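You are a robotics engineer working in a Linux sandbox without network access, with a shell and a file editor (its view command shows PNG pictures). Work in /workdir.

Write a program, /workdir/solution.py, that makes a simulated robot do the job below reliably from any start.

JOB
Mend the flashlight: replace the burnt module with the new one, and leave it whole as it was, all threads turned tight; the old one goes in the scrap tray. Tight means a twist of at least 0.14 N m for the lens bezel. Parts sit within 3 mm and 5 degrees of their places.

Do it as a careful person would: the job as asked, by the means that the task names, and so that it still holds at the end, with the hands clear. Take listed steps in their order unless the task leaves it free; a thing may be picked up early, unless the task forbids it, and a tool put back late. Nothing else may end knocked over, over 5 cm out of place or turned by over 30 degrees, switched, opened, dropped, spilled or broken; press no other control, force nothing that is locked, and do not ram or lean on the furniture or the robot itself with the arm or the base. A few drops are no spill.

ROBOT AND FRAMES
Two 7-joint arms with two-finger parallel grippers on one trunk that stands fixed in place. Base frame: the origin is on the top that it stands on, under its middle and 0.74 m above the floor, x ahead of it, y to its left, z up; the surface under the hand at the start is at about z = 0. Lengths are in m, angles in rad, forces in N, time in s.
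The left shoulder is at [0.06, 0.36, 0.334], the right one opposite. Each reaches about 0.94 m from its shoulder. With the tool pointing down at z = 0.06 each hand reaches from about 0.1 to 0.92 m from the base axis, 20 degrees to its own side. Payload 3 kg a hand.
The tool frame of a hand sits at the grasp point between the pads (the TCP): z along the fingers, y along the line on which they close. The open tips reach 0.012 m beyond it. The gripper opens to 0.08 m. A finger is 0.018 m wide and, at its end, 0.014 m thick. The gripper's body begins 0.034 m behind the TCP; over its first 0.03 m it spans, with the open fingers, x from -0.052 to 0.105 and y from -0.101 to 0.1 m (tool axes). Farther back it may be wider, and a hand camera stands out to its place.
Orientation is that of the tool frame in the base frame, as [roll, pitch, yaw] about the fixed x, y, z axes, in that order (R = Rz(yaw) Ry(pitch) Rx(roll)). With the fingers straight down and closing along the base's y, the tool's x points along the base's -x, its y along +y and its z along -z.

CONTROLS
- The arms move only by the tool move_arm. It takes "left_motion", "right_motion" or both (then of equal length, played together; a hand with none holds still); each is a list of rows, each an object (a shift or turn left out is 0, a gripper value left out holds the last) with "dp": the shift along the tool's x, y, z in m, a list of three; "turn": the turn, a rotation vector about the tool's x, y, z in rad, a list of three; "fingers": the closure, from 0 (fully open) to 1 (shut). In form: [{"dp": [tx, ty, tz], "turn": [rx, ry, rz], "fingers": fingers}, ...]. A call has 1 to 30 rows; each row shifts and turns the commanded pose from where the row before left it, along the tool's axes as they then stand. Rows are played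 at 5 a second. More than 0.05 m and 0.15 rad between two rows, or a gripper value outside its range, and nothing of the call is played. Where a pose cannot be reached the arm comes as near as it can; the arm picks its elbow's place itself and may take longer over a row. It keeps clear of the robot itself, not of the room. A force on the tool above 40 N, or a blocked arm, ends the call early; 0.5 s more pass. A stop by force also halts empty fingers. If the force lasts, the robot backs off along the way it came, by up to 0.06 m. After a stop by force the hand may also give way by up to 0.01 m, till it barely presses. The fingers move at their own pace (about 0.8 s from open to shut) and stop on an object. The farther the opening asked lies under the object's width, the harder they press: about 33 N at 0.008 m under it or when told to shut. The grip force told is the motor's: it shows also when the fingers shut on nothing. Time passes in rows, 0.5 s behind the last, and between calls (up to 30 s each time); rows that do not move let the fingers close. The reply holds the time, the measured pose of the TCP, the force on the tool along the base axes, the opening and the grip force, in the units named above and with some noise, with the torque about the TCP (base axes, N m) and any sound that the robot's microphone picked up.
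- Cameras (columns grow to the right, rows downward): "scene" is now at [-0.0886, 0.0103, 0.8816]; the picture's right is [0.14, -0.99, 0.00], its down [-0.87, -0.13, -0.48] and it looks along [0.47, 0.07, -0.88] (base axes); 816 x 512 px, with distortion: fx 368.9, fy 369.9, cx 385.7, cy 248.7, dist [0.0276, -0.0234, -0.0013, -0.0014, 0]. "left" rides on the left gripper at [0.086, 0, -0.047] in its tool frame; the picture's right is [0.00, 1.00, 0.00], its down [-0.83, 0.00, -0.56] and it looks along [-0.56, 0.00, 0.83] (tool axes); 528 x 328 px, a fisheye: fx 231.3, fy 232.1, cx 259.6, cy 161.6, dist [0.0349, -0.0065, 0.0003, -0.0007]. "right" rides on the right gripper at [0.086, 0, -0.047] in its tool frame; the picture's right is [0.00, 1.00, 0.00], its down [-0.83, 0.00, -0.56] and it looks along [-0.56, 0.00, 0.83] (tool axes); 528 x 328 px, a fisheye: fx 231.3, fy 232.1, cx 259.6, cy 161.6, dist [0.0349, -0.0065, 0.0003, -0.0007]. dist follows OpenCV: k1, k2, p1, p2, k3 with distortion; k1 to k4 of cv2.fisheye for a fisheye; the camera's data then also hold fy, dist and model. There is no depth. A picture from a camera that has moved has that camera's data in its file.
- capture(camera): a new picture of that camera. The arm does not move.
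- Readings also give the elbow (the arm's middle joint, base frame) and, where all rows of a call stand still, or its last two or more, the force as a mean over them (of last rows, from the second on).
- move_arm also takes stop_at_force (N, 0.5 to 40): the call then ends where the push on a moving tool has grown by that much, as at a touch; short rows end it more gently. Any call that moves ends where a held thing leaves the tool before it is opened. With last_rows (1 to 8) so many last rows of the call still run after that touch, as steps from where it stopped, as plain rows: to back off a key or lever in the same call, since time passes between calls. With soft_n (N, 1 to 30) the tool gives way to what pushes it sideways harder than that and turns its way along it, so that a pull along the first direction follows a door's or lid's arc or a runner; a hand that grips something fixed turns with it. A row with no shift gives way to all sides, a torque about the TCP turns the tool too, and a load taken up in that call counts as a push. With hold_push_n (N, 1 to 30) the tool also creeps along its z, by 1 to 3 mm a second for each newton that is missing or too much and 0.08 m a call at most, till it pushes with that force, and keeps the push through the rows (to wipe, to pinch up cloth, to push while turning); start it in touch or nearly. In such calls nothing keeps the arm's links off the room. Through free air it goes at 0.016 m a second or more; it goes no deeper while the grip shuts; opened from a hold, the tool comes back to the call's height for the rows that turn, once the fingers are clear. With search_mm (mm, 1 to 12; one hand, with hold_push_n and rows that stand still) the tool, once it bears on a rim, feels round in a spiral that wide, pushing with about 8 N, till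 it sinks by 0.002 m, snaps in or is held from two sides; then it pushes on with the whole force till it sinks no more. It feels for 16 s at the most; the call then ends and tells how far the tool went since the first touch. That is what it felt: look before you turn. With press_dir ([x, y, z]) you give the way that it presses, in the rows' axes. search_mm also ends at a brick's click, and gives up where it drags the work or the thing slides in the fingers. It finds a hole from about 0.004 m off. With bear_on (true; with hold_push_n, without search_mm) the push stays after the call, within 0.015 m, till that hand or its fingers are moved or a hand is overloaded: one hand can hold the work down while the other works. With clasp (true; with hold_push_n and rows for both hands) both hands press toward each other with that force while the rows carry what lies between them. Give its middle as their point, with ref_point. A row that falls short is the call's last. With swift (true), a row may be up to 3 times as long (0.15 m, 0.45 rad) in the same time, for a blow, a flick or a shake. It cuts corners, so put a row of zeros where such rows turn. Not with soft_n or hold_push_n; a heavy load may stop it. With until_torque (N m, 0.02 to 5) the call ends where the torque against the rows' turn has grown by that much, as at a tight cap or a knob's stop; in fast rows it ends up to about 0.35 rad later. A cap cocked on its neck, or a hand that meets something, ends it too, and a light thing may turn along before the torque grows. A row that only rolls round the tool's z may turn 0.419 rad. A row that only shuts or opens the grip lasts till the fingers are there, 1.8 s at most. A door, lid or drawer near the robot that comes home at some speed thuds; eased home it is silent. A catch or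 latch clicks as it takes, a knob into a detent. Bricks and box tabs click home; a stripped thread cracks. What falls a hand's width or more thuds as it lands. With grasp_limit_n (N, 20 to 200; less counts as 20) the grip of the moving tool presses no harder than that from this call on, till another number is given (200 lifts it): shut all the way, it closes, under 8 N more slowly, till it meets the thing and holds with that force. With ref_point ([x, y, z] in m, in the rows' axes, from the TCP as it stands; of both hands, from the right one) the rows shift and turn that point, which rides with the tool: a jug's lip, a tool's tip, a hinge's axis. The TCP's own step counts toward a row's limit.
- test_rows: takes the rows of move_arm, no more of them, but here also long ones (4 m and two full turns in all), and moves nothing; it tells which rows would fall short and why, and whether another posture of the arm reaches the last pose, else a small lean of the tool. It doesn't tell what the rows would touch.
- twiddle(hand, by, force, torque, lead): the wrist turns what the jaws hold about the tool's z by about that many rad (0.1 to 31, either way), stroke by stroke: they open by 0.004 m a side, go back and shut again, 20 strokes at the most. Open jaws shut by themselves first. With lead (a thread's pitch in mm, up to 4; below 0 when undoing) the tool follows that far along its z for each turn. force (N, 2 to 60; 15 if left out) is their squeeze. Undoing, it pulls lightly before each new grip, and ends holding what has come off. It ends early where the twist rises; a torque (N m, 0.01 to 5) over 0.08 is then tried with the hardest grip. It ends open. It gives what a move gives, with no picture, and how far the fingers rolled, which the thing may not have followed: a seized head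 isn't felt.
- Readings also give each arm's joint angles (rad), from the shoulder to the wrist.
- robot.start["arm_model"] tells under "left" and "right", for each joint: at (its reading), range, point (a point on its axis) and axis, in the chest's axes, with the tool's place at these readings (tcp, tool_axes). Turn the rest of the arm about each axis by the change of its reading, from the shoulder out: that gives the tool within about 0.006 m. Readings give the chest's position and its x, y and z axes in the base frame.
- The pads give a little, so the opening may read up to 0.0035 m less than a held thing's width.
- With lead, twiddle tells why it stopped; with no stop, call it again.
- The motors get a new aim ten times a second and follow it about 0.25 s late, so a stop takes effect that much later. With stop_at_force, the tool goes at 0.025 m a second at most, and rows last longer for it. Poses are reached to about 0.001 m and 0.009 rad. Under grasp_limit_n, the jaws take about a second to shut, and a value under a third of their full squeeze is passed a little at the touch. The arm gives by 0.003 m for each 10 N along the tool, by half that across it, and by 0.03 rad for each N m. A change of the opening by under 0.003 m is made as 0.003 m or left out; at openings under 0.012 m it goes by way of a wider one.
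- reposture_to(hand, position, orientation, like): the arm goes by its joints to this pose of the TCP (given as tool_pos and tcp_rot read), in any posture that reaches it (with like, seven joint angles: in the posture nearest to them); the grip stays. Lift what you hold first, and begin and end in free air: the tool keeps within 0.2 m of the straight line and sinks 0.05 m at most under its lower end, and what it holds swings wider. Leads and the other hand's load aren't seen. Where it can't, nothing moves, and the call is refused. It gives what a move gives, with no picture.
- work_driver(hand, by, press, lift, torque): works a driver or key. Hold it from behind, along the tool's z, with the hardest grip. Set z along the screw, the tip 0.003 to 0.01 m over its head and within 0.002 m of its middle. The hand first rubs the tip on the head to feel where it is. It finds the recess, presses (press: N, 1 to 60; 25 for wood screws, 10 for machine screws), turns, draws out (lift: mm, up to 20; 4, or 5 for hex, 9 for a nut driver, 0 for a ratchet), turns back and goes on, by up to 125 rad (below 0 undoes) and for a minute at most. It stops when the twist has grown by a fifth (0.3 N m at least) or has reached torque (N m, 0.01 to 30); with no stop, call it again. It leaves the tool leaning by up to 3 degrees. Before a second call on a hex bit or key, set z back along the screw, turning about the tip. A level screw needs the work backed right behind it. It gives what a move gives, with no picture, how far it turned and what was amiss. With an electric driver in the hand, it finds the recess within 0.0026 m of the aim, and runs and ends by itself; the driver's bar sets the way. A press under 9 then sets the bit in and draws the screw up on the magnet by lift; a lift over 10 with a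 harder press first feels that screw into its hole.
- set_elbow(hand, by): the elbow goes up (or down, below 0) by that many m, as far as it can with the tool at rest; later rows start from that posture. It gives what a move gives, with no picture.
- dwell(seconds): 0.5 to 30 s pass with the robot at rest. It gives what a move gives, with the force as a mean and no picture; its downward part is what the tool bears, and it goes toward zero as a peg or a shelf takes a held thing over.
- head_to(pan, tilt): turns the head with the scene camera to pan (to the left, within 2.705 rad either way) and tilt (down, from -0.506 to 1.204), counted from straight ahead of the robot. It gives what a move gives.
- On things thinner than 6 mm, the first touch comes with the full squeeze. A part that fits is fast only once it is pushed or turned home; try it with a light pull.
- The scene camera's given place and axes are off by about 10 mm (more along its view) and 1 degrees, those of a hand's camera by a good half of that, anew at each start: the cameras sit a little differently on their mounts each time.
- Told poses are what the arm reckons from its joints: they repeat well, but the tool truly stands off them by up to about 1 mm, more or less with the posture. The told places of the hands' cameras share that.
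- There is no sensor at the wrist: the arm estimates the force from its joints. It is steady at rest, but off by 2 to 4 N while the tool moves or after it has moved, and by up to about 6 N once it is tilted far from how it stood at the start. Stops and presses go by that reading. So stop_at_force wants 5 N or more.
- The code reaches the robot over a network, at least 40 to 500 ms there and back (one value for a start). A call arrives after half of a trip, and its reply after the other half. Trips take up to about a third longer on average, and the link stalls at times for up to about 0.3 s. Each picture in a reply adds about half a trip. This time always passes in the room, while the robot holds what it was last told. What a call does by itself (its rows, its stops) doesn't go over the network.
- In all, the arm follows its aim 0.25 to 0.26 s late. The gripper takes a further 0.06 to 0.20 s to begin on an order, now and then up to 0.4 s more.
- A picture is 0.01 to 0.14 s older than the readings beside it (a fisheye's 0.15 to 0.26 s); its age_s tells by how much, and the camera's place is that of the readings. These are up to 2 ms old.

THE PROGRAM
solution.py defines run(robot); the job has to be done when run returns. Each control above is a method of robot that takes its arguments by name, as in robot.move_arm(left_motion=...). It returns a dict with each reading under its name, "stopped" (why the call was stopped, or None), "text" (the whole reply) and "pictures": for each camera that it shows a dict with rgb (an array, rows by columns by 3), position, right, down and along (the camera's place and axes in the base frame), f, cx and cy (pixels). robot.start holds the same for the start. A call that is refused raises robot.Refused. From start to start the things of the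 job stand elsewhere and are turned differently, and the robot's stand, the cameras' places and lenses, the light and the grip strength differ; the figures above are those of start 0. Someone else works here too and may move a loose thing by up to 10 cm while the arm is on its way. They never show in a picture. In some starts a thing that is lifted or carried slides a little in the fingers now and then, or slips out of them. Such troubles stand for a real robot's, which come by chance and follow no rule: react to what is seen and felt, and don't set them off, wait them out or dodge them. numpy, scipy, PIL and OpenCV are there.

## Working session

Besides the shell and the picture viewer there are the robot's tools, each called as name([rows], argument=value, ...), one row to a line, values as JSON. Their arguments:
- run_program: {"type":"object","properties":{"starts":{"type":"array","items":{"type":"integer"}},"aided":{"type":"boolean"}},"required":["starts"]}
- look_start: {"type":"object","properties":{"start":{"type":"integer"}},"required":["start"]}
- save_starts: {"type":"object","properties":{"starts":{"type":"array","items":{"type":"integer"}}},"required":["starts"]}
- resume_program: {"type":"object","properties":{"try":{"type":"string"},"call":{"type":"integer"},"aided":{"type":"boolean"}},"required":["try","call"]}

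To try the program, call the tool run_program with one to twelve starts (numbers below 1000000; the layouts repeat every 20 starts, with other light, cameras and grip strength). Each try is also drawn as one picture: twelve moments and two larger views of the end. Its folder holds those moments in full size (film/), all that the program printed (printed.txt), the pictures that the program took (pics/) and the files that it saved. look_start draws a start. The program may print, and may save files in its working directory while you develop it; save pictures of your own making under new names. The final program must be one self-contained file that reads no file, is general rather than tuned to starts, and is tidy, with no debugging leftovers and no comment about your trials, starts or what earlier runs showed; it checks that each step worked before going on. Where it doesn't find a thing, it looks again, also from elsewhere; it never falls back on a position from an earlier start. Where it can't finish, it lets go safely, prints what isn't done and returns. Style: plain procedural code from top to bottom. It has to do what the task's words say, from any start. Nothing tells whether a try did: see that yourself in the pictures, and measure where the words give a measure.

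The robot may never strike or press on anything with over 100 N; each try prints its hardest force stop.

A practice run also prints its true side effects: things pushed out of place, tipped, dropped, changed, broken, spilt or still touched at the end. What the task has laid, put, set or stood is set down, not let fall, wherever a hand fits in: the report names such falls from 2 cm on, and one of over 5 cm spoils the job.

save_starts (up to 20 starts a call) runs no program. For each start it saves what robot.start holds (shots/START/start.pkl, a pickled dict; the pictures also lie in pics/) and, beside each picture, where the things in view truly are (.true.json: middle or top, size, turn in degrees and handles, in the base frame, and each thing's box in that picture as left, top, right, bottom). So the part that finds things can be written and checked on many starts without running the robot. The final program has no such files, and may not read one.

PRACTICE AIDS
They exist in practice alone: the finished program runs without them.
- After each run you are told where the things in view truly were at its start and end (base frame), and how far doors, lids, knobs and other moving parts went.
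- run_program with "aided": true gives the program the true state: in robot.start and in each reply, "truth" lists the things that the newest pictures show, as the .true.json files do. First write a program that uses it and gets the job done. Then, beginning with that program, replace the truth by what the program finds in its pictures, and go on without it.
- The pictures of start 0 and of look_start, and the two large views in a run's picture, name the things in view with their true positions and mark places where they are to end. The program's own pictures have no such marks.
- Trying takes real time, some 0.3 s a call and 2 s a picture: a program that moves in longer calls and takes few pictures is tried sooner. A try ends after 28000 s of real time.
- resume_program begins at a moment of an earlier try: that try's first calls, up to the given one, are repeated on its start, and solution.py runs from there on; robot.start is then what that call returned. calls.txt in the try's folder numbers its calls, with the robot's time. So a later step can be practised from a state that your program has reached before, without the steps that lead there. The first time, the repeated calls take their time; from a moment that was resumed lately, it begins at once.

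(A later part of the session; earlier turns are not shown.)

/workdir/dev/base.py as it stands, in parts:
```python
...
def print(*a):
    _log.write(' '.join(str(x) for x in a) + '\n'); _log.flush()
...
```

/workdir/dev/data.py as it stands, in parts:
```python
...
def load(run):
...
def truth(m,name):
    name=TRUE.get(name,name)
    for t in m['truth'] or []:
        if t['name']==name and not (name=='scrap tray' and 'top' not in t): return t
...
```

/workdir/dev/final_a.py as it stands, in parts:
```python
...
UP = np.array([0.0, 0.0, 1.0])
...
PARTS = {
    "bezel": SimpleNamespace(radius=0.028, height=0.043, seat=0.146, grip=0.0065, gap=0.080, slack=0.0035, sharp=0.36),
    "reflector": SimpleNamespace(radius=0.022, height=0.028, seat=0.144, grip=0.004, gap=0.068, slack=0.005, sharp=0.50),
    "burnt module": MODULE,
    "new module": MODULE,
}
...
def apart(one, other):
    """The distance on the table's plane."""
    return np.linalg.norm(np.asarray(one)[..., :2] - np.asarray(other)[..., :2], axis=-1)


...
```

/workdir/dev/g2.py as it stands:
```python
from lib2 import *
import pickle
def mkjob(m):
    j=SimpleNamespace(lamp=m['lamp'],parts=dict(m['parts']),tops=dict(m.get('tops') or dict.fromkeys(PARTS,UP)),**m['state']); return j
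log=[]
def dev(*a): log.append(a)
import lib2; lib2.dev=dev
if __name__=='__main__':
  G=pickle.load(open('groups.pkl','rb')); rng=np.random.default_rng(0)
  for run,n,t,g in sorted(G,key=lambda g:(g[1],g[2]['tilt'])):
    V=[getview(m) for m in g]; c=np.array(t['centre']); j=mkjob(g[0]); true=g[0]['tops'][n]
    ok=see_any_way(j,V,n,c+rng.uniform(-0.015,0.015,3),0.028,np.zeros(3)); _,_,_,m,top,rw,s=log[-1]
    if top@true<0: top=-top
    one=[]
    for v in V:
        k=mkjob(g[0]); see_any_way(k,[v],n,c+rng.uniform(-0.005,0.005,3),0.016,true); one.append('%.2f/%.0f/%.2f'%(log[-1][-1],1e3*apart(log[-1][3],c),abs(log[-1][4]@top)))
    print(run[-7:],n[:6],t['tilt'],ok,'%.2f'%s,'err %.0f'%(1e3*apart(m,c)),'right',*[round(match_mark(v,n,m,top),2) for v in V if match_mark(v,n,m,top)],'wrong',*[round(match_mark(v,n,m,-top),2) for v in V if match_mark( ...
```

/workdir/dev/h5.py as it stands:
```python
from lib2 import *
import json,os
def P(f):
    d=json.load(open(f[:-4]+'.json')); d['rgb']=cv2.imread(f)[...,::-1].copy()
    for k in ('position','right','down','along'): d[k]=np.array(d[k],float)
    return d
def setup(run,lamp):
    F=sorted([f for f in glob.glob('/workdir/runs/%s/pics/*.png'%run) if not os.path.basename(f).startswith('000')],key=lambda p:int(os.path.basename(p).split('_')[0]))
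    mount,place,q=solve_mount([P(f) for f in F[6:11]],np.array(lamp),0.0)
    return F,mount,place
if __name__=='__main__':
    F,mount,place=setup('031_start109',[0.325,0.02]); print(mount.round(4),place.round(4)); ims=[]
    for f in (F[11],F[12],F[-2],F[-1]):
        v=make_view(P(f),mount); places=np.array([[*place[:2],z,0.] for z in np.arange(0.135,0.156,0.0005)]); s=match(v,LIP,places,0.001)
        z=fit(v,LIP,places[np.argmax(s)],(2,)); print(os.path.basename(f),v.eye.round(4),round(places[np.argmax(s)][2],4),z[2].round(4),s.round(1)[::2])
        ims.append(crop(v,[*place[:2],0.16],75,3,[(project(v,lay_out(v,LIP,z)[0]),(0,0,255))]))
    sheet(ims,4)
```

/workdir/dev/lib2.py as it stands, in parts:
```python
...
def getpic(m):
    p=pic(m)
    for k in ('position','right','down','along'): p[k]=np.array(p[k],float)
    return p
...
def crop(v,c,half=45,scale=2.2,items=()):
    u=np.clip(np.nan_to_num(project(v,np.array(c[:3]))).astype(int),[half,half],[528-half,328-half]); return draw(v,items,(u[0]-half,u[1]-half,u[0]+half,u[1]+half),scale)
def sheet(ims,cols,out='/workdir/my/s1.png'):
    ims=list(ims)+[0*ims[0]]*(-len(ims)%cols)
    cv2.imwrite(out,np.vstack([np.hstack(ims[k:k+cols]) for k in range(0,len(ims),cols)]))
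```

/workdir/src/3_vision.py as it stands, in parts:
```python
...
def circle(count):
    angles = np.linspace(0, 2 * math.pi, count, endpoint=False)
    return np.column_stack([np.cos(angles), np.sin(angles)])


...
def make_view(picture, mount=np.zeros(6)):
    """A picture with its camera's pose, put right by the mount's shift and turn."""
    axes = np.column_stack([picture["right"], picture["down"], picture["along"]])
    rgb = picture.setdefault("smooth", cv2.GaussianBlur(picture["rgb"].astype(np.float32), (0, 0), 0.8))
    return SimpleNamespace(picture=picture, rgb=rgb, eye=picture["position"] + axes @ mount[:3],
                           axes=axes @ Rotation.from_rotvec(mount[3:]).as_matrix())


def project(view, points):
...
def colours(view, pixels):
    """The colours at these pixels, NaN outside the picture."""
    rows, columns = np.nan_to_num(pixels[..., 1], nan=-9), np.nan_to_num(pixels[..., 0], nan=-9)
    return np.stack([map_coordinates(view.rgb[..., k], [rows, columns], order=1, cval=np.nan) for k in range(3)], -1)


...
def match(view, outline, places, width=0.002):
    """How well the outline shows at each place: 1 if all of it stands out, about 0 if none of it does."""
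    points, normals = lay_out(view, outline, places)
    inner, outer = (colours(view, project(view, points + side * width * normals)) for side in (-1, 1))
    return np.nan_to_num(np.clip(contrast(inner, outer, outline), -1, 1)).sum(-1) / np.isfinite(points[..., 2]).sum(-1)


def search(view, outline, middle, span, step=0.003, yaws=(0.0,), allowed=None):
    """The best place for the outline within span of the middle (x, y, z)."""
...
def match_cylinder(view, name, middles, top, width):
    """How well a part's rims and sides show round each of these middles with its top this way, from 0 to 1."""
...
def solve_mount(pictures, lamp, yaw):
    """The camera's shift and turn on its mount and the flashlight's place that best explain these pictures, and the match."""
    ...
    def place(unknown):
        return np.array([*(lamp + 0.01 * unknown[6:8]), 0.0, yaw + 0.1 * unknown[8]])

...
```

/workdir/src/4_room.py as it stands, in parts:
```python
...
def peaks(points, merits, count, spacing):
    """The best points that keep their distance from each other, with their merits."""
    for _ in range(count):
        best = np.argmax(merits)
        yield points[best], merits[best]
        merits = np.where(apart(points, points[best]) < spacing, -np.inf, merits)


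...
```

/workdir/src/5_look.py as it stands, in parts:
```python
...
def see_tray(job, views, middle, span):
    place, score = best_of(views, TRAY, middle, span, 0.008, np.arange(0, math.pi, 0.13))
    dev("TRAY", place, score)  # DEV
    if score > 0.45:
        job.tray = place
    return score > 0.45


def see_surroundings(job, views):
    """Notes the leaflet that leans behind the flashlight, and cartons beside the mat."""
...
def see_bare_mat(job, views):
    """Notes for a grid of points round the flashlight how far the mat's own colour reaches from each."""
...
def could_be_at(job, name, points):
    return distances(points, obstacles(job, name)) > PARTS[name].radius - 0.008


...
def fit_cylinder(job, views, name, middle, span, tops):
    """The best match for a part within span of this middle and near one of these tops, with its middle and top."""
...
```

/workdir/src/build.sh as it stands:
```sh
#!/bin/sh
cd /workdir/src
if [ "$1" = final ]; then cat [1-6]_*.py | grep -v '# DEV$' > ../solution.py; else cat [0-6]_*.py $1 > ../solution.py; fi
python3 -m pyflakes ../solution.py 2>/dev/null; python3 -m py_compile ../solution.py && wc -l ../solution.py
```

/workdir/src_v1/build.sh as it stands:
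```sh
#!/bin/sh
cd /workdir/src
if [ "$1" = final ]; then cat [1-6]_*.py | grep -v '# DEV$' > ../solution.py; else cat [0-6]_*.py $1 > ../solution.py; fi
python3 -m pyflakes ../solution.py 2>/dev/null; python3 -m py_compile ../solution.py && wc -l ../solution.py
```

```bash
cd /workdir/dev; python3 summ.py 032 2>&1 | sed 's/  */ /g' | cut -c1-330 | head -45
```

```text
032_start70 | stop18.94 ; T0.73/0.80
032_start71 | MOVED new module [0.2147 0.0451 0.013 ] [0.1783 0.0002 0.013 ] ; MOVED new module [0.1783 0.0002 0.013 ] [ 0.1727 -0.0078 0.013 ] ; stop19.01 ; T0.70/0.84
032_start72 | stop19.16 ; T0.77/0.82
032_start73 | stop19.06 ; T0.86/0.81
032_start74 | stop18.93 ; T0.81/0.91
032_start75 | stop18.94 ; T0.88/0.80
032_start76 | stop18.96 ; T0.81/0.64
032_start77 | stop18.92 ; T0.79/0.82
032_start78 | LOST bezel [ 0.326 -0.0305 0.2253] ; LOST reflector [ 0.2567 -0.1611 0.088 ] ; LOOK ROUND reflector ; stop19.00 ; T0.82/0.74
032_start79 | MISSED bezel [ 0.3357 -0.1913 0.0317] 0.0 ; LOOK ROUND bezel ; stop18.91 ; T0.85/0.73
carton false n= 10 [0.29 0.29 0.31 0.33 0.33]
carton true n= 10 [0.44 0.45 0.49 0.55 0.58]
down mm bezel n= 20 [-1.6 -0.63 -0.15 0.53 0.9 ]
down mm burnt n= 10 [-0.6 -0.6 -0.15 0.43 0.7 ]
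down mm new n= 10 [-0.3 -0.12 0.35 0.59 1.4 ]
down mm reflector n= 20 [-0.8 -0.5 -0.15 0.31 0.5 ]
lamp n= 10 [0.76 0.79 0.84 0.89 0.9 ]
leaflet n= 10 [0.82 0.83 0.89 0.93 0.93]
merit BRING n= 65 [-8.5 4.34 22. 28.5 29.9 ]
merit PUT n= 62 [-4.7 1.71 19.8 28.5 29.9 ]
mount q n= 20 [0.87 0.89 0.95 0.96 0.96]
proud n= 10 [-0.5 -0.32 0.3 0.5 0.5 ]
risen n= 10 [4.5 4.77 5.15 5.35 5.8 ]
room BRING n= 65 [ 4.1 4.5 27.6 32. 60.3]
room PUT n= 62 [ 4.5 4.5 26. 33.46 61. ]
seated bezel score n= 10 [0.84 0.9 0.96 1. 1. ]
seated new score n= 10 [0.76 0.79 0.81 0.82 0.82]
seated reflector score n= 10 [0.73 0.74 0.79 0.98 0.99]
see bezel near n= 21 [0.5 0.64 0.76 0.97 0.98]
see bezel wide n= 13 [0.5 0.59 0.73 0.77 0.78]
see new near n= 12 [0.19 0.95 0.98 0.98 0.99]
see new wide n= 11 [0.7 0.71 0.76 0.84 0.98]
see reflector near n= 21 [0.75 0.91 1. 1. 1. ]
tight drop n= 10 [0.64 0.72 0.8 0.85 0.91]
tight rise n= 10 [0.7 0.73 0.81 0.86 0.88]
tray n= 20 [0.71 0.94 0.99 1. 1. ]
turned n= 10 [18.91 18.92 18.95 19.07 19.16]
```

```bash
cd /workdir; grep -B12 -A22 '^MISSED' runs/032_start79/log.txt | grep -v '^   mv' | sed 's/  */ /g' | cut -c1-170; grep -h '^SEE bezel' runs/032_*/log.txt | sed 's/  */ /g' | awk '{printf "%s:%.2f ", $3, $NF}'
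```

```text
 pic left see_again/take new [0.325, -0.03, 0.131] 0 | refl [0.326, -0.031, 0.144] 0 | lens [0.322, -0.214, 0.023] 0 | burn [0.35, 0.121, 0.017] 0
SEE bezel expected [ 0.3362 -0.1904 0.0235] near [ 0.3361 -0.191 0.0235] 0.7092
SEE bezel wide [ 0.3361 -0.191 0.0235] 0.709
MISSED bezel [ 0.3357 -0.1913 0.0317] 0.0
LOOK ROUND bezel
 pic left overlook/changed_places new [0.325, -0.03, 0.131] 0 | refl [0.326, -0.031, 0.144] 0 | lens [0.303, -0.246, 0.023] 0 | burn [0.35, 0.121, 0.017] 0
 pic left overlook/changed_places new [0.325, -0.03, 0.131] 0 | refl [0.326, -0.031, 0.144] 0 | lens [0.303, -0.246, 0.023] 0 | burn [0.35, 0.121, 0.017] 0
CHANGED bezel [([0.306, -0.25], 0.331), ([0.316, -0.21], 0.209), ([0.256, -0.08], 0.176), ([0.346, -0.24], 0.16), ([0.276, -0.28], 0.088)]
 pic left inspect/<genexpr> new [0.325, -0.03, 0.131] 0 | refl [0.326, -0.031, 0.144] 0 | lens [0.303, -0.246, 0.023] 0 | burn [0.35, 0.121, 0.017] 0
 pic left inspect/<genexpr> new [0.325, -0.03, 0.131] 0 | refl [0.326, -0.031, 0.144] 0 | lens [0.303, -0.246, 0.023] 0 | burn [0.35, 0.121, 0.017] 0
 pic left inspect/<genexpr> new [0.325, -0.03, 0.131] 0 | refl [0.326, -0.031, 0.144] 0 | lens [0.303, -0.246, 0.023] 0 | burn [0.35, 0.121, 0.017] 0
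expected:0.97 expected:0.97 expected:0.75 wide:0.75 expected:0.78 wide:0.78 expected:0.76 wide:0.76 expected:0.72 wide:0.72 expected:0.78 expected:0.80 expected:0.73 wide:0.73 expected:0.58 wide:0.58 expected:0.79 expected:0.64 wide:0.64 expected:0.74 wide:0.74 expected:0.50 wide:0.50 expected:0.98 expected:0.92 expected:0.77 wide:0.77 expected:0.72 wide:0.72 expected:0.74 wide:0.74 expected:0.71 wide:0.71 expected:0.80 
```

```bash
cd /workdir/src; ./build.sh final; cp ../solution.py ../dev/final_b.py; grep -c -E 'DEV|dev\(|truth' ../solution.py; md5sum ../solution.py
```

```text
1078 ../solution.py
0
88a8ce75eb7786104ad11d83e783af5d  ../solution.py
```

run_program(starts=[210,211,212,213,214,215,216,217,218,219])

```text
start 210: the program ran to its end; ended at 549 s after 274 calls; force stops 0; side effects: none; picture: runs/033_start210/film.png
truly, at the start (base frame, m): new module middle [0.35, 0.004, 0.013], turned 168.0 degrees; reflector middle [0.275, 0.07, 0.144], turned -90.0 degrees; lens bezel middle [0.275, 0.07, 0.142], turned -90.0 degrees; scrap tray top [0.261, 0.216, 0.006], turned -76.0 degrees; flashlight leaflet middle [0.542, 0.062, 0.135], turned -79.0 degrees; brass thumb nut middle [0.39, 0.44, 0.009], turned -90.0 degrees; brass thumb nut middle [0.39, 0.515, 0.009], turned -90.0 degrees; carton of reflectors middle [0.54, -0.335, 0.075], turned -94.0 degrees; short led strip middle [0.259, 0.412, 0.027], turned 180.0 degrees; short led strip middle [0.259, 0.443, 0.027], turned 180.0 degrees; short led strip middle [0.259, 0.474, 0.027], turned 180.0 degrees; short led strip middle [0.259, 0.505, 0.027], turned 180.0 degrees; short led strip middle [0.259, 0.536, 0.027], turned 180.0 degrees; pressure bar middle [0.315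, 0.592, 0.009], turned 0.0 degrees; flashlight middle [0.275, 0.07, 0.071], turned -90.0 degrees
truly, at the end (base frame, m): new module middle [0.275, 0.07, 0.131], turned 176.0 degrees; reflector middle [0.275, 0.07, 0.144], turned -160.0 degrees; lens bezel middle [0.275, 0.07, 0.142], turned 178.0 degrees; burnt module middle [0.261, 0.216, 0.017], turned -59.0 degrees; scrap tray top [0.261, 0.216, 0.006], turned -76.0 degrees; red work lamp middle [0.315, -0.57, 0.028], turned -90.0 degrees; yellow work lamp middle [0.315, -0.675, 0.028], turned -90.0 degrees; brass thumb nut middle [0.39, 0.515, 0.009], turned -90.0 degrees; short led strip middle [0.259, 0.536, 0.027], turned 180.0 degrees; pressure bar middle [0.315, 0.592, 0.009], turned 0.0 degrees; short led strip middle [0.259, 0.505, 0.027], turned 180.0 degrees; short led strip middle [0.259, 0.474, 0.027], turned 180.0 degrees; brass thumb nut middle [0.39, 0.44, 0.009], turned -90.0 degrees; jig leaflet middle [0.584, 0.79, 0.135], turned -90.0 degrees; short led strip middle [0.259, 0.443, 0.027], turned 180.0 degrees; short led strip middle [0.259, 0.412, 0.027], turned 180.0 degrees
The flashlight is mended and the burnt module is in the scrap tray.

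start 211: the program ran to its end; ended at 494 s after 272 calls; force stops 0; side effects: none; picture: runs/033_start211/film.png
truly, at the start (base frame, m): new module middle [0.215, 0.044, 0.013], turned -135.0 degrees; reflector middle [0.275, 0.02, 0.144], turned -90.0 degrees; lens bezel middle [0.275, 0.02, 0.142], turned -90.0 degrees; scrap tray top [0.242, 0.193, 0.006], turned -85.0 degrees; flashlight leaflet middle [0.509, 0.003, 0.135], turned -86.0 degrees; brass thumb nut middle [0.39, 0.39, 0.009], turned -90.0 degrees; brass thumb nut middle [0.39, 0.465, 0.009], turned -90.0 degrees; carton of reflectors middle [0.54, -0.385, 0.075], turned -94.0 degrees; flashlight middle [0.275, 0.02, 0.071], turned -90.0 degrees; short led strip middle [0.26, 0.393, 0.027], turned 180.0 degrees; short led strip middle [0.26, 0.424, 0.027], turned 180.0 degrees; short led strip middle [0.26, 0.362, 0.027], turned 180.0 degrees; short led strip middle [0.26, 0.455, 0.027], turned 180.0 degrees; short led strip middle [0.26, 0.486, 0.027], turned 180.0 degrees; pressure bar middle [0.315, 0.542, 0.009], turned 0.0 degrees; jig leaflet middle [0.584, 0.74, 0.135], turned -90.0 degrees
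truly, at the end (base frame, m): new module middle [0.275, 0.02, 0.131], turned -18.0 degrees; reflector middle [0.275, 0.02, 0.144], turned -41.0 degrees; lens bezel middle [0.275, 0.02, 0.142], turned -124.0 degrees; burnt module middle [0.242, 0.195, 0.017], turned -69.0 degrees; scrap tray top [0.242, 0.193, 0.006], turned -85.0 degrees; red work lamp middle [0.315, -0.62, 0.028], turned -90.0 degrees; jig leaflet middle [0.584, 0.74, 0.135], turned -90.0 degrees; pressure bar middle [0.315, 0.542, 0.009], turned 0.0 degrees; carton of reflectors middle [0.54, -0.385, 0.075], turned -94.0 degrees; brass thumb nut middle [0.39, 0.465, 0.009], turned -90.0 degrees; yellow work lamp middle [0.315, -0.725, 0.028], turned -90.0 degrees; short led strip middle [0.26, 0.486, 0.027], turned 180.0 degrees; short led strip middle [0.26, 0.455, 0.027], turned 180.0 degrees; short led strip middle [0.26, 0.424, 0.027], turned 180.0 degrees; brass thumb nut middle [0.39, 0.39, 0.009], turned -90.0 degrees; short led strip middle [0.26, 0.393, 0.027], turned 180.0 degrees
The flashlight is mended and the burnt module is in the scrap tray.

start 212: the program ran to its end; ended at 456 s after 267 calls; force stops 0; side effects: none; picture: runs/033_start212/film.png
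truly, at the start (base frame, m): new module middle [0.423, 0.044, 0.013], turned -170.0 degrees; reflector middle [0.325, 0.07, 0.144], turned -90.0 degrees; lens bezel middle [0.325, 0.07, 0.142], turned -90.0 degrees; burnt module middle [0.325, 0.07, 0.131], turned -90.0 degrees; scrap tray top [0.236, -0.031, 0.006], turned 175.0 degrees; carton of reflectors middle [0.59, -0.335, 0.075], turned -94.0 degrees; flashlight leaflet middle [0.57, 0.037, 0.135], turned -91.0 degrees; brass thumb nut middle [0.44, 0.44, 0.009], turned -90.0 degrees; brass thumb nut middle [0.44, 0.515, 0.009], turned -90.0 degrees; short led strip middle [0.309, 0.412, 0.027], turned 180.0 degrees; short led strip middle [0.309, 0.443, 0.027], turned 180.0 degrees; short led strip middle [0.309, 0.474, 0.027], turned 180.0 degrees; short led strip middle [0.309, 0.505, 0.027], turned 180.0 degrees
truly, at the end (base frame, m): new module middle [0.325, 0.069, 0.131], turned -93.0 degrees; reflector middle [0.325, 0.069, 0.144], turned -93.0 degrees; lens bezel middle [0.325, 0.07, 0.142], turned -121.0 degrees; burnt module middle [0.235, -0.031, 0.017], turned -100.0 degrees; scrap tray top [0.236, -0.031, 0.006], turned 175.0 degrees; red work lamp middle [0.365, -0.57, 0.028], turned -90.0 degrees; yellow work lamp middle [0.365, -0.675, 0.028], turned -90.0 degrees; short led strip middle [0.309, 0.536, 0.027], turned 180.0 degrees; short led strip middle [0.309, 0.505, 0.027], turned 180.0 degrees; pressure bar middle [0.365, 0.592, 0.009], turned 0.0 degrees; short led strip middle [0.309, 0.474, 0.027], turned 180.0 degrees; brass thumb nut middle [0.44, 0.515, 0.009], turned -90.0 degrees; short led strip middle [0.309, 0.443, 0.027], turned 180.0 degrees; brass thumb nut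 middle [0.44, 0.44, 0.009], turned -90.0 degrees; short led strip middle [0.309, 0.412, 0.027], turned 180.0 degrees; jig leaflet middle [0.634, 0.79, 0.135], turned -90.0 degrees
The flashlight is mended and the burnt module is in the scrap tray.

start 213: the program ran to its end; ended at 484 s after 278 calls; force stops 0; side effects: none; picture: runs/033_start213/film.png
truly, at the start (base frame, m): new module middle [0.25, -0.028, 0.013], turned 96.0 degrees; reflector middle [0.325, -0.03, 0.144], turned -90.0 degrees; lens bezel middle [0.325, -0.03, 0.142], turned -90.0 degrees; burnt module middle [0.325, -0.03, 0.131], turned -90.0 degrees; scrap tray top [0.294, 0.122, 0.006], turned -107.0 degrees; flashlight leaflet middle [0.588, -0.017, 0.135], turned -93.0 degrees; carton of reflectors middle [0.59, -0.435, 0.075], turned -94.0 degrees; flashlight middle [0.325, -0.03, 0.071], turned -90.0 degrees; brass thumb nut middle [0.44, 0.34, 0.009], turned -90.0 degrees; short led strip middle [0.31, 0.312, 0.027], turned 180.0 degrees
truly, at the end (base frame, m): new module middle [0.325, -0.03, 0.131], turned -5.0 degrees; reflector middle [0.325, -0.03, 0.144], turned -91.0 degrees; lens bezel middle [0.325, -0.03, 0.142], turned -103.0 degrees; burnt module middle [0.293, 0.121, 0.017], turned -59.0 degrees; scrap tray top [0.294, 0.122, 0.006], turned -107.0 degrees; red work lamp middle [0.365, -0.67, 0.028], turned -90.0 degrees; pressure bar middle [0.365, 0.492, 0.009], turned 0.0 degrees; carton of reflectors middle [0.59, -0.435, 0.075], turned -94.0 degrees; jig leaflet middle [0.634, 0.69, 0.135], turned -90.0 degrees; short led strip middle [0.31, 0.436, 0.027], turned 180.0 degrees; short led strip middle [0.31, 0.405, 0.027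], turned 180.0 degrees; yellow work lamp middle [0.365, -0.775, 0.028], turned -90.0 degrees; brass thumb nut middle [0.44, 0.415, 0.009], turned -90.0 degrees; short led strip middle [0.31, 0.374, 0.027], turned 180.0 degrees
The flashlight is mended and the burnt module is in the scrap tray.

start 214: the program ran to its end; ended at 532 s after 282 calls; force stops 0; side effects: none; picture: runs/033_start214/film.png
truly, at the start (base frame, m): new module middle [0.181, -0.148, 0.013], turned -21.0 degrees; reflector middle [0.275, 0.02, 0.144], turned -90.0 degrees; lens bezel middle [0.275, 0.02, 0.142], turned -90.0 degrees; burnt module middle [0.275, 0.02, 0.131], turned -90.0 degrees; scrap tray top [0.262, 0.174, 0.006], turned -96.0 degrees; flashlight leaflet middle [0.474, -0.003, 0.135], turned -84.0 degrees; carton of reflectors middle [0.54, -0.385, 0.075], turned -94.0 degrees; brass thumb nut middle [0.39, 0.39, 0.009], turned -90.0 degrees; flashlight middle [0.275, 0.02, 0.071], turned -90.0 degrees; scrap tray middle [0.262, 0.174, 0.016], turned -96.0 degrees; short led strip middle [0.259, 0.362, 0.027], turned 180.0 degrees; short led strip middle [0.259, 0.393, 0.027], turned 180.0 degrees; brass thumb nut middle [0.39, 0.465, 0.009], turned -90.0 degrees; short led strip middle [0.259, 0.424, 0.027], turned 180.0 degrees; short led strip middle [0.259, 0.455, 0.027], turned 180.0 degrees
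truly, at the end (base frame, m): new module middle [0.275, 0.02, 0.131], turned -137.0 degrees; reflector middle [0.275, 0.021, 0.144], turned -83.0 degrees; lens bezel middle [0.275, 0.02, 0.142], turned -113.0 degrees; burnt module middle [0.262, 0.175, 0.017], turned -69.0 degrees; scrap tray top [0.262, 0.174, 0.006], turned -96.0 degrees; red work lamp middle [0.315, -0.62, 0.028], turned -90.0 degrees; jig leaflet middle [0.584, 0.74, 0.135], turned -90.0 degrees; pressure bar middle [0.315, 0.542, 0.009], turned 0.0 degrees; carton of reflectors middle [0.54, -0.385, 0.075], turned -94.0 degrees; brass thumb nut middle [0.39, 0.465, 0.009], turned -90.0 degrees; short led strip middle [0.259, 0.486, 0.027], turned 180.0 degrees; yellow work lamp middle [0.315, -0.725, 0.028], turned -90.0 degrees; short led strip middle [0.259, 0.455, 0.027], turned 180.0 degrees; short led strip middle [0.259, 0.424, 0.027], turned 180.0 degrees; brass thumb nut middle [0.39, 0.39, 0.009], turned -90.0 degrees; short led strip middle [0.259, 0.393, 0.027], turned 180.0 degrees
The flashlight is mended and the burnt module is in the scrap tray.

start 215: the program ran to its end; ended at 510 s after 284 calls; force stops 0; side effects: none; picture: runs/033_start215/film.png
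truly, at the start (base frame, m): new module middle [0.266, -0.047, 0.013], turned 137.0 degrees; reflector middle [0.325, -0.03, 0.144], turned -90.0 degrees; lens bezel middle [0.325, -0.03, 0.142], turned -90.0 degrees; burnt module middle [0.325, -0.03, 0.131], turned -90.0 degrees; scrap tray top [0.299, 0.125, 0.006], turned -91.0 degrees; flashlight leaflet middle [0.547, -0.018, 0.135], turned -101.0 degrees; carton of reflectors middle [0.59, -0.435, 0.075], turned -94.0 degrees; brass thumb nut middle [0.44, 0.34, 0.009], turned -90.0 degrees; brass thumb nut middle [0.44, 0.415, 0.009], turned -90.0 degrees; short led strip middle [0.309, 0.312, 0.027], turned 180.0 degrees; flashlight middle [0.325, -0.03, 0.071], turned -90.0 degrees; short led strip middle [0.309, 0.343, 0.027], turned 180.0 degrees; short led strip middle [0.309, 0.374, 0.027], turned 180.0 degrees
truly, at the end (base frame, m): new module middle [0.325, -0.03, 0.131], turned 35.0 degrees; reflector middle [0.325, -0.031, 0.144], turned -90.0 degrees; lens bezel middle [0.325, -0.03, 0.142], turned -123.0 degrees; burnt module middle [0.299, 0.128, 0.017], turned -51.0 degrees; scrap tray top [0.299, 0.125, 0.006], turned -91.0 degrees; red work lamp middle [0.365, -0.67, 0.028], turned -90.0 degrees; pressure bar middle [0.365, 0.492, 0.009], turned 0.0 degrees; jig leaflet middle [0.634, 0.69, 0.135], turned -90.0 degrees; carton of reflectors middle [0.59, -0.435, 0.075], turned -94.0 degrees; short led strip middle [0.309, 0.436, 0.027], turned 180.0 degrees; short led strip middle [0.309, 0.405, 0.027], turned 180.0 degrees; yellow work lamp middle [0.365, -0.775, 0.028], turned -90.0 degrees; brass thumb nut middle [0.44, 0.415, 0.009], turned -90.0 degrees; short led strip middle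 [0.309, 0.374, 0.027], turned 180.0 degrees
The flashlight is mended and the burnt module is in the scrap tray.

start 216: the program ran to its end; ended at 735 s after 340 calls; force stops 0; side effects: none; picture: runs/033_start216/film.png
truly, at the start (base frame, m): new module middle [0.237, 0.098, 0.013], turned -104.0 degrees; reflector middle [0.325, -0.03, 0.144], turned -90.0 degrees; lens bezel middle [0.325, -0.03, 0.142], turned -90.0 degrees; scrap tray top [0.336, -0.156, 0.006], turned 101.0 degrees; carton of reflectors middle [0.59, -0.435, 0.075], turned -94.0 degrees; flashlight leaflet middle [0.525, -0.038, 0.135], turned -86.0 degrees; scrap tray middle [0.336, -0.156, 0.016], turned 101.0 degrees; brass thumb nut middle [0.44, 0.34, 0.009], turned -90.0 degrees; flashlight middle [0.325, -0.03, 0.071], turned -90.0 degrees; brass thumb nut middle [0.44, 0.415, 0.009], turned -90.0 degrees
truly, at the end (base frame, m): new module middle [0.237, 0.098, 0.013], turned -104.0 degrees; reflector middle [0.178, 0.061, 0.022], turned 80.0 degrees; lens bezel middle [0.325, 0.15, 0.023], turned -90.0 degrees; burnt module middle [0.325, -0.03, 0.131], turned -89.0 degrees; scrap tray top [0.336, -0.158, 0.006], turned 102.0 degrees; red work lamp middle [0.365, -0.67, 0.028], turned -90.0 degrees; pressure bar middle [0.365, 0.492, 0.009], turned 0.0 degrees; jig leaflet middle [0.634, 0.69, 0.135], turned -90.0 degrees; carton of reflectors middle [0.59, -0.435, 0.075], turned -94.0 degrees; short led strip middle [0.309, 0.436, 0.027], turned 180.0 degrees; short led strip middle [0.309, 0.405, 0.027], turned 180.0 degrees; yellow work lamp middle [0.365, -0.775, 0.028], turned -90.0 degrees; brass thumb nut middle [0.44, 0.415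, 0.009], turned -90.0 degrees; short led strip middle [0.309, 0.374, 0.027], turned 180.0 degrees; short led strip middle [0.309, 0.343, 0.027], turned 180.0 degrees
Stopped because the reflector was not found again. Not done: lay the reflector aside, put the burnt module in the scrap tray, seat the new module, seat the reflector, set the bezel on, screw the bezel tight.

start 217: the program ran to its end; ended at 479 s after 273 calls; force stops 0; side effects: none; picture: runs/033_start217/film.png
truly, at the start (base frame, m): new module middle [0.261, -0.124, 0.013], turned -128.0 degrees; reflector middle [0.275, 0.07, 0.144], turned -90.0 degrees; lens bezel middle [0.275, 0.07, 0.142], turned -90.0 degrees; burnt module middle [0.275, 0.07, 0.131], turned -90.0 degrees; scrap tray top [0.246, 0.232, 0.006], turned -66.0 degrees; flashlight leaflet middle [0.468, 0.107, 0.135], turned -87.0 degrees; brass thumb nut middle [0.39, 0.44, 0.009], turned -90.0 degrees; carton of reflectors middle [0.54, -0.335, 0.075], turned -94.0 degrees; flashlight middle [0.275, 0.07, 0.071], turned -90.0 degrees; short led strip middle [0.259, 0.412, 0.027], turned 180.0 degrees; short led strip middle [0.259, 0.443, 0.027], turned 180.0 degrees; scrap tray middle [0.246, 0.232, 0.016], turned -66.0 degrees; brass thumb nut middle [0.39, 0.515, 0.009], turned -90.0 degrees; short led strip middle [0.259, 0.474, 0.027], turned 180.0 degrees; short led strip middle [0.259, 0.505, 0.027], turned 180.0 degrees
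truly, at the end (base frame, m): new module middle [0.275, 0.07, 0.131], turned -90.0 degrees; reflector middle [0.275, 0.069, 0.144], turned -92.0 degrees; lens bezel middle [0.275, 0.07, 0.142], turned -123.0 degrees; burnt module middle [0.246, 0.232, 0.017], turned -76.0 degrees; scrap tray top [0.246, 0.232, 0.006], turned -66.0 degrees; red work lamp middle [0.315, -0.57, 0.028], turned -90.0 degrees; yellow work lamp middle [0.315, -0.675, 0.028], turned -90.0 degrees; brass thumb nut middle [0.39, 0.515, 0.009], turned -90.0 degrees; short led strip middle [0.259, 0.536, 0.027], turned 180.0 degrees; pressure bar middle [0.315, 0.592, 0.009], turned 0.0 degrees; short led strip middle [0.259, 0.505, 0.027], turned 180.0 degrees; short led strip middle [0.259, 0.474, 0.027], turned 180.0 degrees; brass thumb nut middle [0.39, 0.44, 0.009], turned -90.0 degrees; jig leaflet middle [0.584, 0.79, 0.135], turned -90.0 degrees; short led strip middle [0.259, 0.443, 0.027], turned 180.0 degrees; carton of reflectors middle [0.54, -0.335, 0.075], turned -94.0 degrees
The flashlight is mended and the burnt module is in the scrap tray.

start 218: the program ran to its end; ended at 509 s after 270 calls; force stops 0; side effects: none; picture: runs/033_start218/film.png
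truly, at the start (base frame, m): new module middle [0.326, -0.184, 0.013], turned -154.0 degrees; reflector middle [0.325, -0.03, 0.144], turned -90.0 degrees; lens bezel middle [0.325, -0.03, 0.142], turned -90.0 degrees; scrap tray top [0.284, 0.131, 0.006], turned -80.0 degrees; carton of reflectors middle [0.59, -0.435, 0.075], turned -94.0 degrees; flashlight leaflet middle [0.574, -0.004, 0.135], turned -102.0 degrees; flashlight middle [0.325, -0.03, 0.071], turned -90.0 degrees
truly, at the end (base frame, m): new module middle [0.325, -0.03, 0.131], turned -126.0 degrees; reflector middle [0.325, -0.029, 0.144], turned -103.0 degrees; lens bezel middle [0.325, -0.03, 0.142], turned -124.0 degrees; burnt module middle [0.283, 0.131, 0.017], turned -100.0 degrees; scrap tray top [0.284, 0.131, 0.006], turned -80.0 degrees; red work lamp middle [0.365, -0.67, 0.028], turned -90.0 degrees; pressure bar middle [0.365, 0.492, 0.009], turned 0.0 degrees; jig leaflet middle [0.634, 0.69, 0.135], turned -90.0 degrees; carton of reflectors middle [0.59, -0.435, 0.075], turned -94.0 degrees; short led strip middle [0.309, 0.436, 0.027], turned 180.0 degrees; short led strip middle [0.309, 0.405, 0.027], turned 180.0 degrees; yellow work lamp middle [0.365, -0.775, 0.028], turned -90.0 degrees; brass thumb nut middle [0.44, 0.415, 0.009], turned -90.0 degrees; short led strip middle [0.309, 0.374, 0.027], turned 180.0 degrees
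The flashlight is mended and the burnt module is in the scrap tray.

start 219: the program ran to its end; ended at 1227 s after 543 calls; force stops 1, the hardest at 40 N; side effects: none; picture: runs/033_start219/film.png
truly, at the start (base frame, m): new module middle [0.248, -0.083, 0.013], turned -121.0 degrees; reflector middle [0.325, -0.03, 0.144], turned -90.0 degrees; lens bezel middle [0.325, -0.03, 0.142], turned -90.0 degrees; burnt module middle [0.325, -0.03, 0.131], turned -90.0 degrees; scrap tray top [0.35, 0.119, 0.006], turned -78.0 degrees; carton of reflectors middle [0.59, -0.435, 0.075], turned -94.0 degrees; flashlight leaflet middle [0.558, -0.015, 0.135], turned -98.0 degrees; flashlight middle [0.325, -0.03, 0.071], turned -90.0 degrees; brass thumb nut middle [0.44, 0.34, 0.009], turned -90.0 degrees; brass thumb nut middle [0.44, 0.415, 0.009], turned -90.0 degrees
truly, at the end (base frame, m): new module middle [0.325, -0.03, 0.131], turned -75.0 degrees; reflector middle [0.325, -0.03, 0.144], turned -159.0 degrees; lens bezel middle [0.325, -0.03, 0.142], turned 40.0 degrees; burnt module middle [0.348, 0.12, 0.017], turned -60.0 degrees; scrap tray top [0.35, 0.119, 0.006], turned -78.0 degrees; red work lamp middle [0.365, -0.67, 0.028], turned -90.0 degrees; pressure bar middle [0.365, 0.492, 0.009], turned 0.0 degrees; carton of reflectors middle [0.59, -0.435, 0.075], turned -94.0 degrees; jig leaflet middle [0.634, 0.69, 0.135], turned -90.0 degrees; short led strip middle [0.31, 0.436, 0.027], turned 180.0 degrees; short led strip middle [0.31, 0.405, 0.027], turned 180.0 degrees; yellow work lamp middle [0.365, -0.775, 0.028], turned -90.0 degrees; brass thumb nut middle [0.44, 0.415, 0.009], turned -90.0 degrees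; short led strip middle [0.31, 0.374, 0.027], turned 180.0 degrees
The flashlight is mended and the burnt module is in the scrap tray.
```

```bash
cd /workdir; ls runs/033_start216/pics | grep png | tr '\n' ' ' | sed 's/.png//g'; echo; grep -v -E 's (move_arm|capture)$' runs/033_start216/calls.txt | cut -c1-150 | head -20; echo; grep -v -E 's (move_arm|capture)$' runs/033_start219/calls.txt | cut -c1-150 | head -40
```

```text
000_left 000_right 000_scene 007_scene 011_right 013_right 017_right 022_right 027_right 036_left 039_left 042_left 048_left 053_left 060_left 065_left 070_left 114_left 119_left 123_left 149_right 169_left 171_left 180_right 185_right 189_right 195_right 199_right 204_right 210_right 215_right 219_right 226_right 230_right 235_right 240_right 245_right 249_right 257_left 259_left 261_left 263_left 265_left 267_left 270_left 272_left 274_left 282_right 287_right 291_right 296_right 301_right 305_right 311_right 316_right 320_right 330_left 334_left 339_left 345_left 349_left 353_left 357_left 359_left 361_left 363_left 365_left 367_left 369_left 374_left 379_left 383_left 
```

View /workdir/runs/033_start216/film.png

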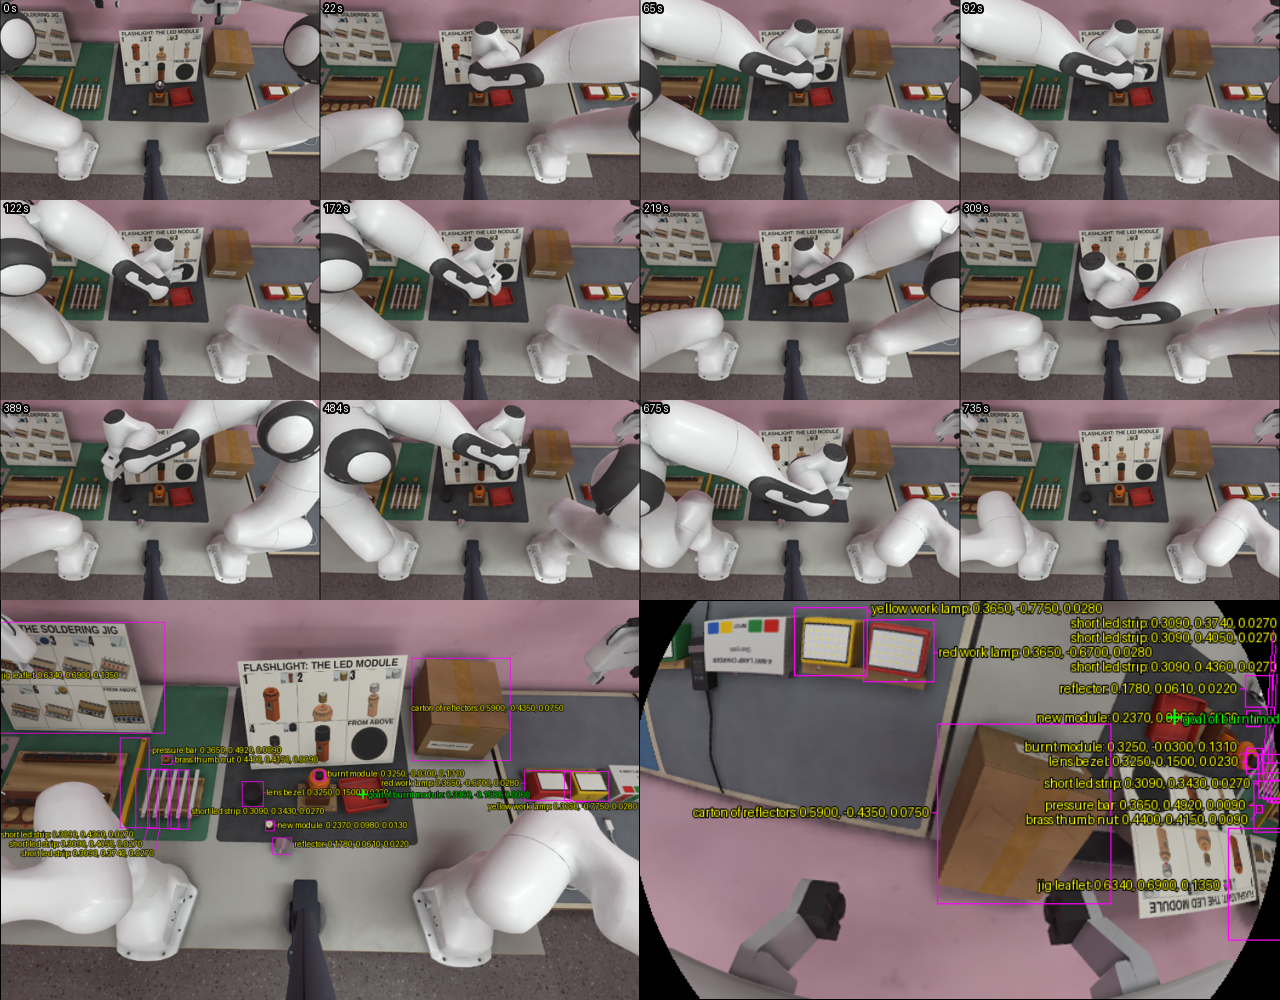

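```bash
cd /workdir/dev; cat > h10.py <<'EOF'
from h5 import *
def state(run,lamp):
    F=sorted([f for f in glob.glob('/workdir/runs/%s/pics/*.png'%run) if not os.path.basename(f).startswith('000')],key=lambda p:int(os.path.basename(p).split('_')[0]))
    mounts={}; first={}
    for a in (1,6):
        h=F[a].split('_')[-1][:-4]; mounts[h],place,q=solve_mount([P(f) for f in F[a:a+5]],np.array(lamp),0.0); first[h]=[make_view(P(f),mounts[h]) for f in F[a:a+2]]
    V={int(os.path.basename(f).split('_')[0]):make_view(P(f),mounts[f.split('_')[-1][:-4]]) for f in F[1:]}
    j=SimpleNamespace(lamp=place[:2],holder_yaw=place[3],cartons=[],first_views=first,tops=dict.fromkeys(PARTS,UP),parts={},failed_poses=[])
    views=first['left']+first['right']; see_surroundings(j,views); see_bare_mat(j,views); see_tray(j,views,j.lamp,0.28)
    return j,V
if __name__=='__main__':
    os.chdir('/tmp')
    j,V=state('033_start216',[0.325,-0.03]); j.parts={'bezel':np.array([0.325,0.15,0.0235]),'burnt module':np.array([0.325,-0.03,0.131]),'new module':np.array([0.237,0.098,0.013])}
    c=np.array([0.178,0.061,0.022]); n='reflector'
    K=[k for k in V if k>=169]; print([(k,V[k].eye.round(2).tolist()) for k in K[:11]])
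    change=np.inf
    for k,first in zip((169,171),j.first_views['left']):
        now,before=(colours(v,project(v,j.mat+0.008*UP))+10 for v in (V[k],first)); r=np.log(now/before)
        change=np.minimum(change,np.nan_to_num(np.linalg.norm(r-np.nanmedian(r),axis=-1)))
    ch=np.minimum(change,0.6).reshape(61,61); size=60*0.022
    pa=(gaussian_filter(ch,size)-gaussian_filter(ch,3*size)).ravel()
    print([(p[:2].round(2).tolist(),round(float(m),3)) for p,m in peaks(j.mat,pa*could_be_at(j,n,j.mat+0.015*UP),8,0.04)], pa[np.argmin(apart(j.mat,c))])
    for tri in [(180,185,189),(195,199,204),(210,215,219),(226,230,235),(240,245,249)]:
        vs=[V[k] for k in tri]; lying=[np.append(w,0.) for w in circle(24)[:12]]
        print(tri,np.mean([v.eye for v in vs],0).round(2),[np.round(x,3) for x in fit_cylinder(j,vs,n,c,0.012,lying)])
    sheet([crop(V[k],c,70,2) for k in (169,171,180,185,189,195,199,204,210,215,219,261)],6)
EOF
python3 h10.py
```

```text
[(169, [0.34, 0.06, 0.38]), (171, [0.34, -0.12, 0.38]), (180, [0.12, 0.02, 0.15]), (185, [0.23, -0.02, 0.15]), (189, [0.28, 0.09, 0.15]), (195, [0.28, 0.15, 0.15]), (199, [0.42, 0.1, 0.15]), (204, [0.42, 0.24, 0.15]), (210, [0.28, 0.11, 0.15]), (215, [0.41, 0.06, 0.15]), (219, [0.42, 0.2, 0.15])]
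[([0.19, 0.06], 0.334), ([0.36, 0.17], 0.161), ([0.36, 0.13], 0.081), ([0.38, 0.02], 0.068), ([0.18, 0.1], 0.064), ([0.33, 0.2], 0.061), ([0.29, 0.18], 0.048), ([0.23, 0.06], 0.045)] 0.17872241
(180, 185, 189) [0.21 0.03 0.15] [np.float32(0.456), array([0.178, 0.061, 0.024]), array([-0.99 ,  0.141,  0.   ])]
(195, 199, 204) [0.37 0.16 0.15] [np.float32(0.443), array([0.181, 0.063, 0.024]), array([-0.976,  0.22 ,  0.   ])]
(210, 215, 219) [0.37 0.12 0.15] [np.float32(0.361), array([0.181, 0.061, 0.024]), array([ 0.98 , -0.199,  0.   ])]
(226, 230, 235) [0.38 0.01 0.19] [np.float32(0.329), array([0.182, 0.061, 0.024]), array([ 0.987, -0.159,  0.   ])]
(240, 245, 249) [0.2  0.07 0.15] [np.float32(0.432), array([0.179, 0.064, 0.024]), array([-0.976,  0.22 ,  0.   ])]
```

View /workdir/my/s1.png

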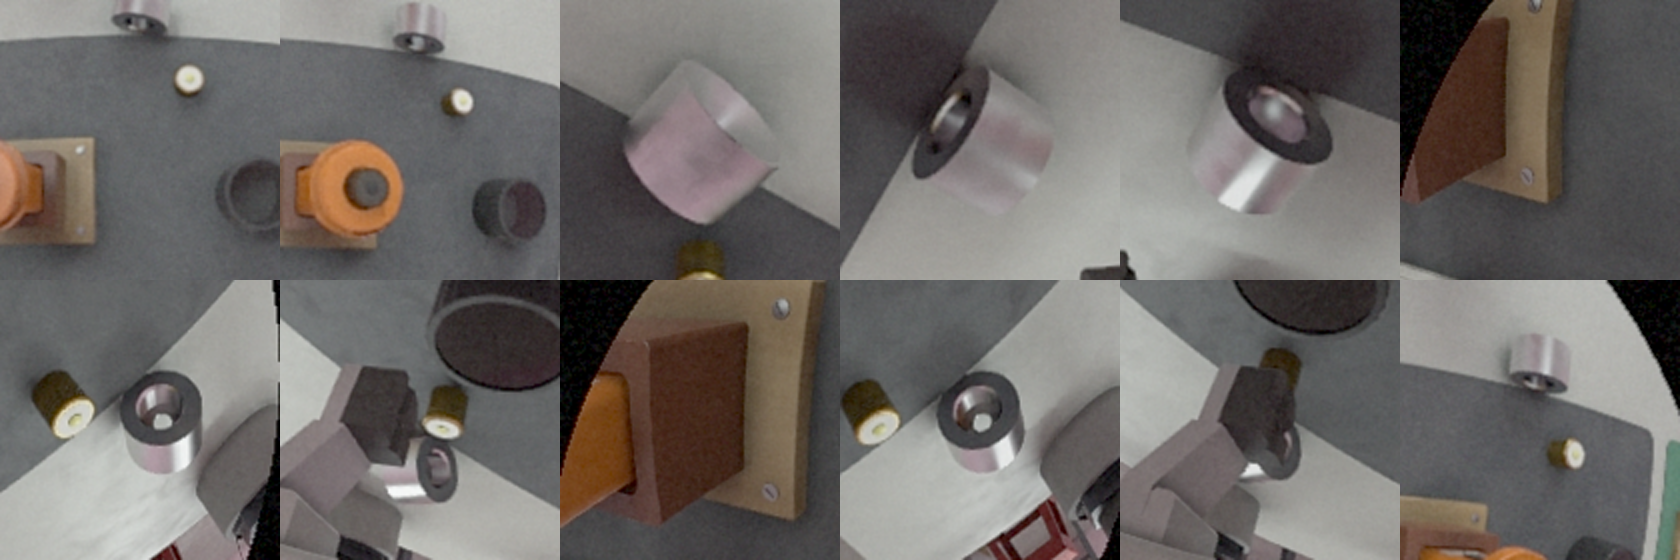

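```bash
cd /workdir/dev; cat > h11.py <<'EOF'
from h10 import *
from g2 import mkjob
import re,pickle
os.chdir('/tmp')
G=[]
for run in sorted(glob.glob('/workdir/runs/0[23]*_start*')):
    if int(run[14:17])<23 or not os.path.exists(run+'/meta.pkl'): continue
    try: M=load(run)
    except AssertionError: continue
    k=0; seen=[]
    for l in open(run+'/log.txt'):
        if l.startswith('  pic'): k+=1
        if l.startswith('INSPECT'):
            n=re.match(r'INSPECT ([a-z ]*?) \[',l).group(1); mid=np.array(re.search(r'\[([^\]]*)\]',l).group(1).split(),float); g=M[k-3:k]
            T=[truth(m,n) for m in g if truth(m,n)]; true=bool(T) and apart(T[0]['centre'],mid)<0.012
            if sum(n==a and apart(mid,b)<0.01 for a,b in seen)>=1: continue
            seen.append((n,mid)); G.append((run[14:],n,true,mid,[getpic(m) for m in g],g[0]['mount'],mkjob(g[0])))
j,V=state('033_start216',[0.325,-0.03]); j.parts={'bezel':np.array([0.325,0.15,0.0235]),'burnt module':np.array([0.325,-0.03,0.131]),'new module':np.array([0.237,0.098,0.013])}
S=[(r,n,t,mid,[make_view(p,mo) for p in ps],jj) for r,n,t,mid,ps,mo,jj in G]
K=[k for k in V if k>=180]
for tri in [(180,185,189),(240,245,249)]: S.append(('216','reflector',True,np.array([0.18,0.06,0.02]),[V[k] for k in tri],j))
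for tri,c in [((195,199,204),(0.36,0.17)),((210,215,219),(0.36,0.13)),((226,230,235),(0.38,0.02))]: S.append(('216','reflector',False,np.array([*c,0.02]),[V[k] for k in tri],j))
# empty or wrong places for every kind of part, from the same pictures
for r,n,t,mid,vs,jj in list(S):
    if not t:
        for m in ('bezel','reflector'):
            if m!=n and m in jj.parts and apart(jj.parts[m],mid)>0.07 and r!='216': S.append((r+'x',m,False,mid,vs,jj))
out=[]; lying=[np.append(w,0.) for w in circle(24)[:12]]
for r,n,t,mid,vs,jj in S:
    s,m,top=max([fit_cylinder(jj,vs,n,mid,0.012 if t else PARTS[n].radius+0.004,tops) for tops in ([UP],lying)],key=lambda f:f[0])
    around=m+np.column_stack([0.004*circle(8),np.zeros(8)]); far=m+np.column_stack([0.008*circle(12),np.zeros(12)])
    sc=lambda ms:np.mean([match_cylinder(v,n,ms,top,0.001) for v in vs])
    out.append((n,t,r,s,sc(around),sc(far),m))
pickle.dump(out,open('/workdir/dev/insp.pkl','wb'))
for n in ('bezel','reflector','module'):
    for t in (True,False):
        A=np.array([o[3:6] for o in out if o[0].endswith(n) and o[1]==t])
        if len(A): print(n,t,len(A),'s',np.sort(A[:,0])[[0,1,-2,-1]].round(2),'s-near',np.sort(A[:,0]-A[:,1])[[0,1,-2,-1]].round(2),'s-far',np.sort(A[:,0]-A[:,2])[[0,1,-2,-1]].round(2),'s/far',np.sort(A[:,0]/A[:,2])[[0,1,-2,-1]].round(2))
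EOF
time python3 h11.py
```

```text
bezel True 8 s [0.47 0.47 0.6  0.65] s-near [0.12 0.13 0.23 0.31] s-far [0.2  0.2  0.32 0.42] s/far [1.69 1.74 2.17 2.82]
bezel False 7 s [0.22 0.22 0.39 0.4 ] s-near [0.03 0.04 0.06 0.07] s-far [0.06 0.06 0.1  0.1 ] s/far [1.27 1.32 1.56 1.77]
reflector True 16 s [0.43 0.46 0.81 0.82] s-near [0.12 0.15 0.41 0.42] s-far [0.19 0.21 0.54 0.55] s/far [1.77 1.8  3.1  3.21]
reflector False 17 s [0.16 0.18 0.41 0.45] s-near [0.03 0.04 0.11 0.12] s-far [0.05 0.06 0.13 0.19] s/far [1.21 1.33 1.7  1.82]
module True 17 s [0.61 0.62 0.91 0.97] s-near [0.25 0.25 0.42 0.47] s-far [0.33 0.35 0.59 0.62] s/far [1.91 2.32 2.85 3.18]
module False 11 s [0.24 0.25 0.51 0.52] s-near [0.03 0.04 0.17 0.19] s-far [0.04 0.05 0.23 0.26] s/far [1.22 1.24 2.04 2.15]
real	0m25.156s
user	0m23.315s
sys	0m1.771s
```

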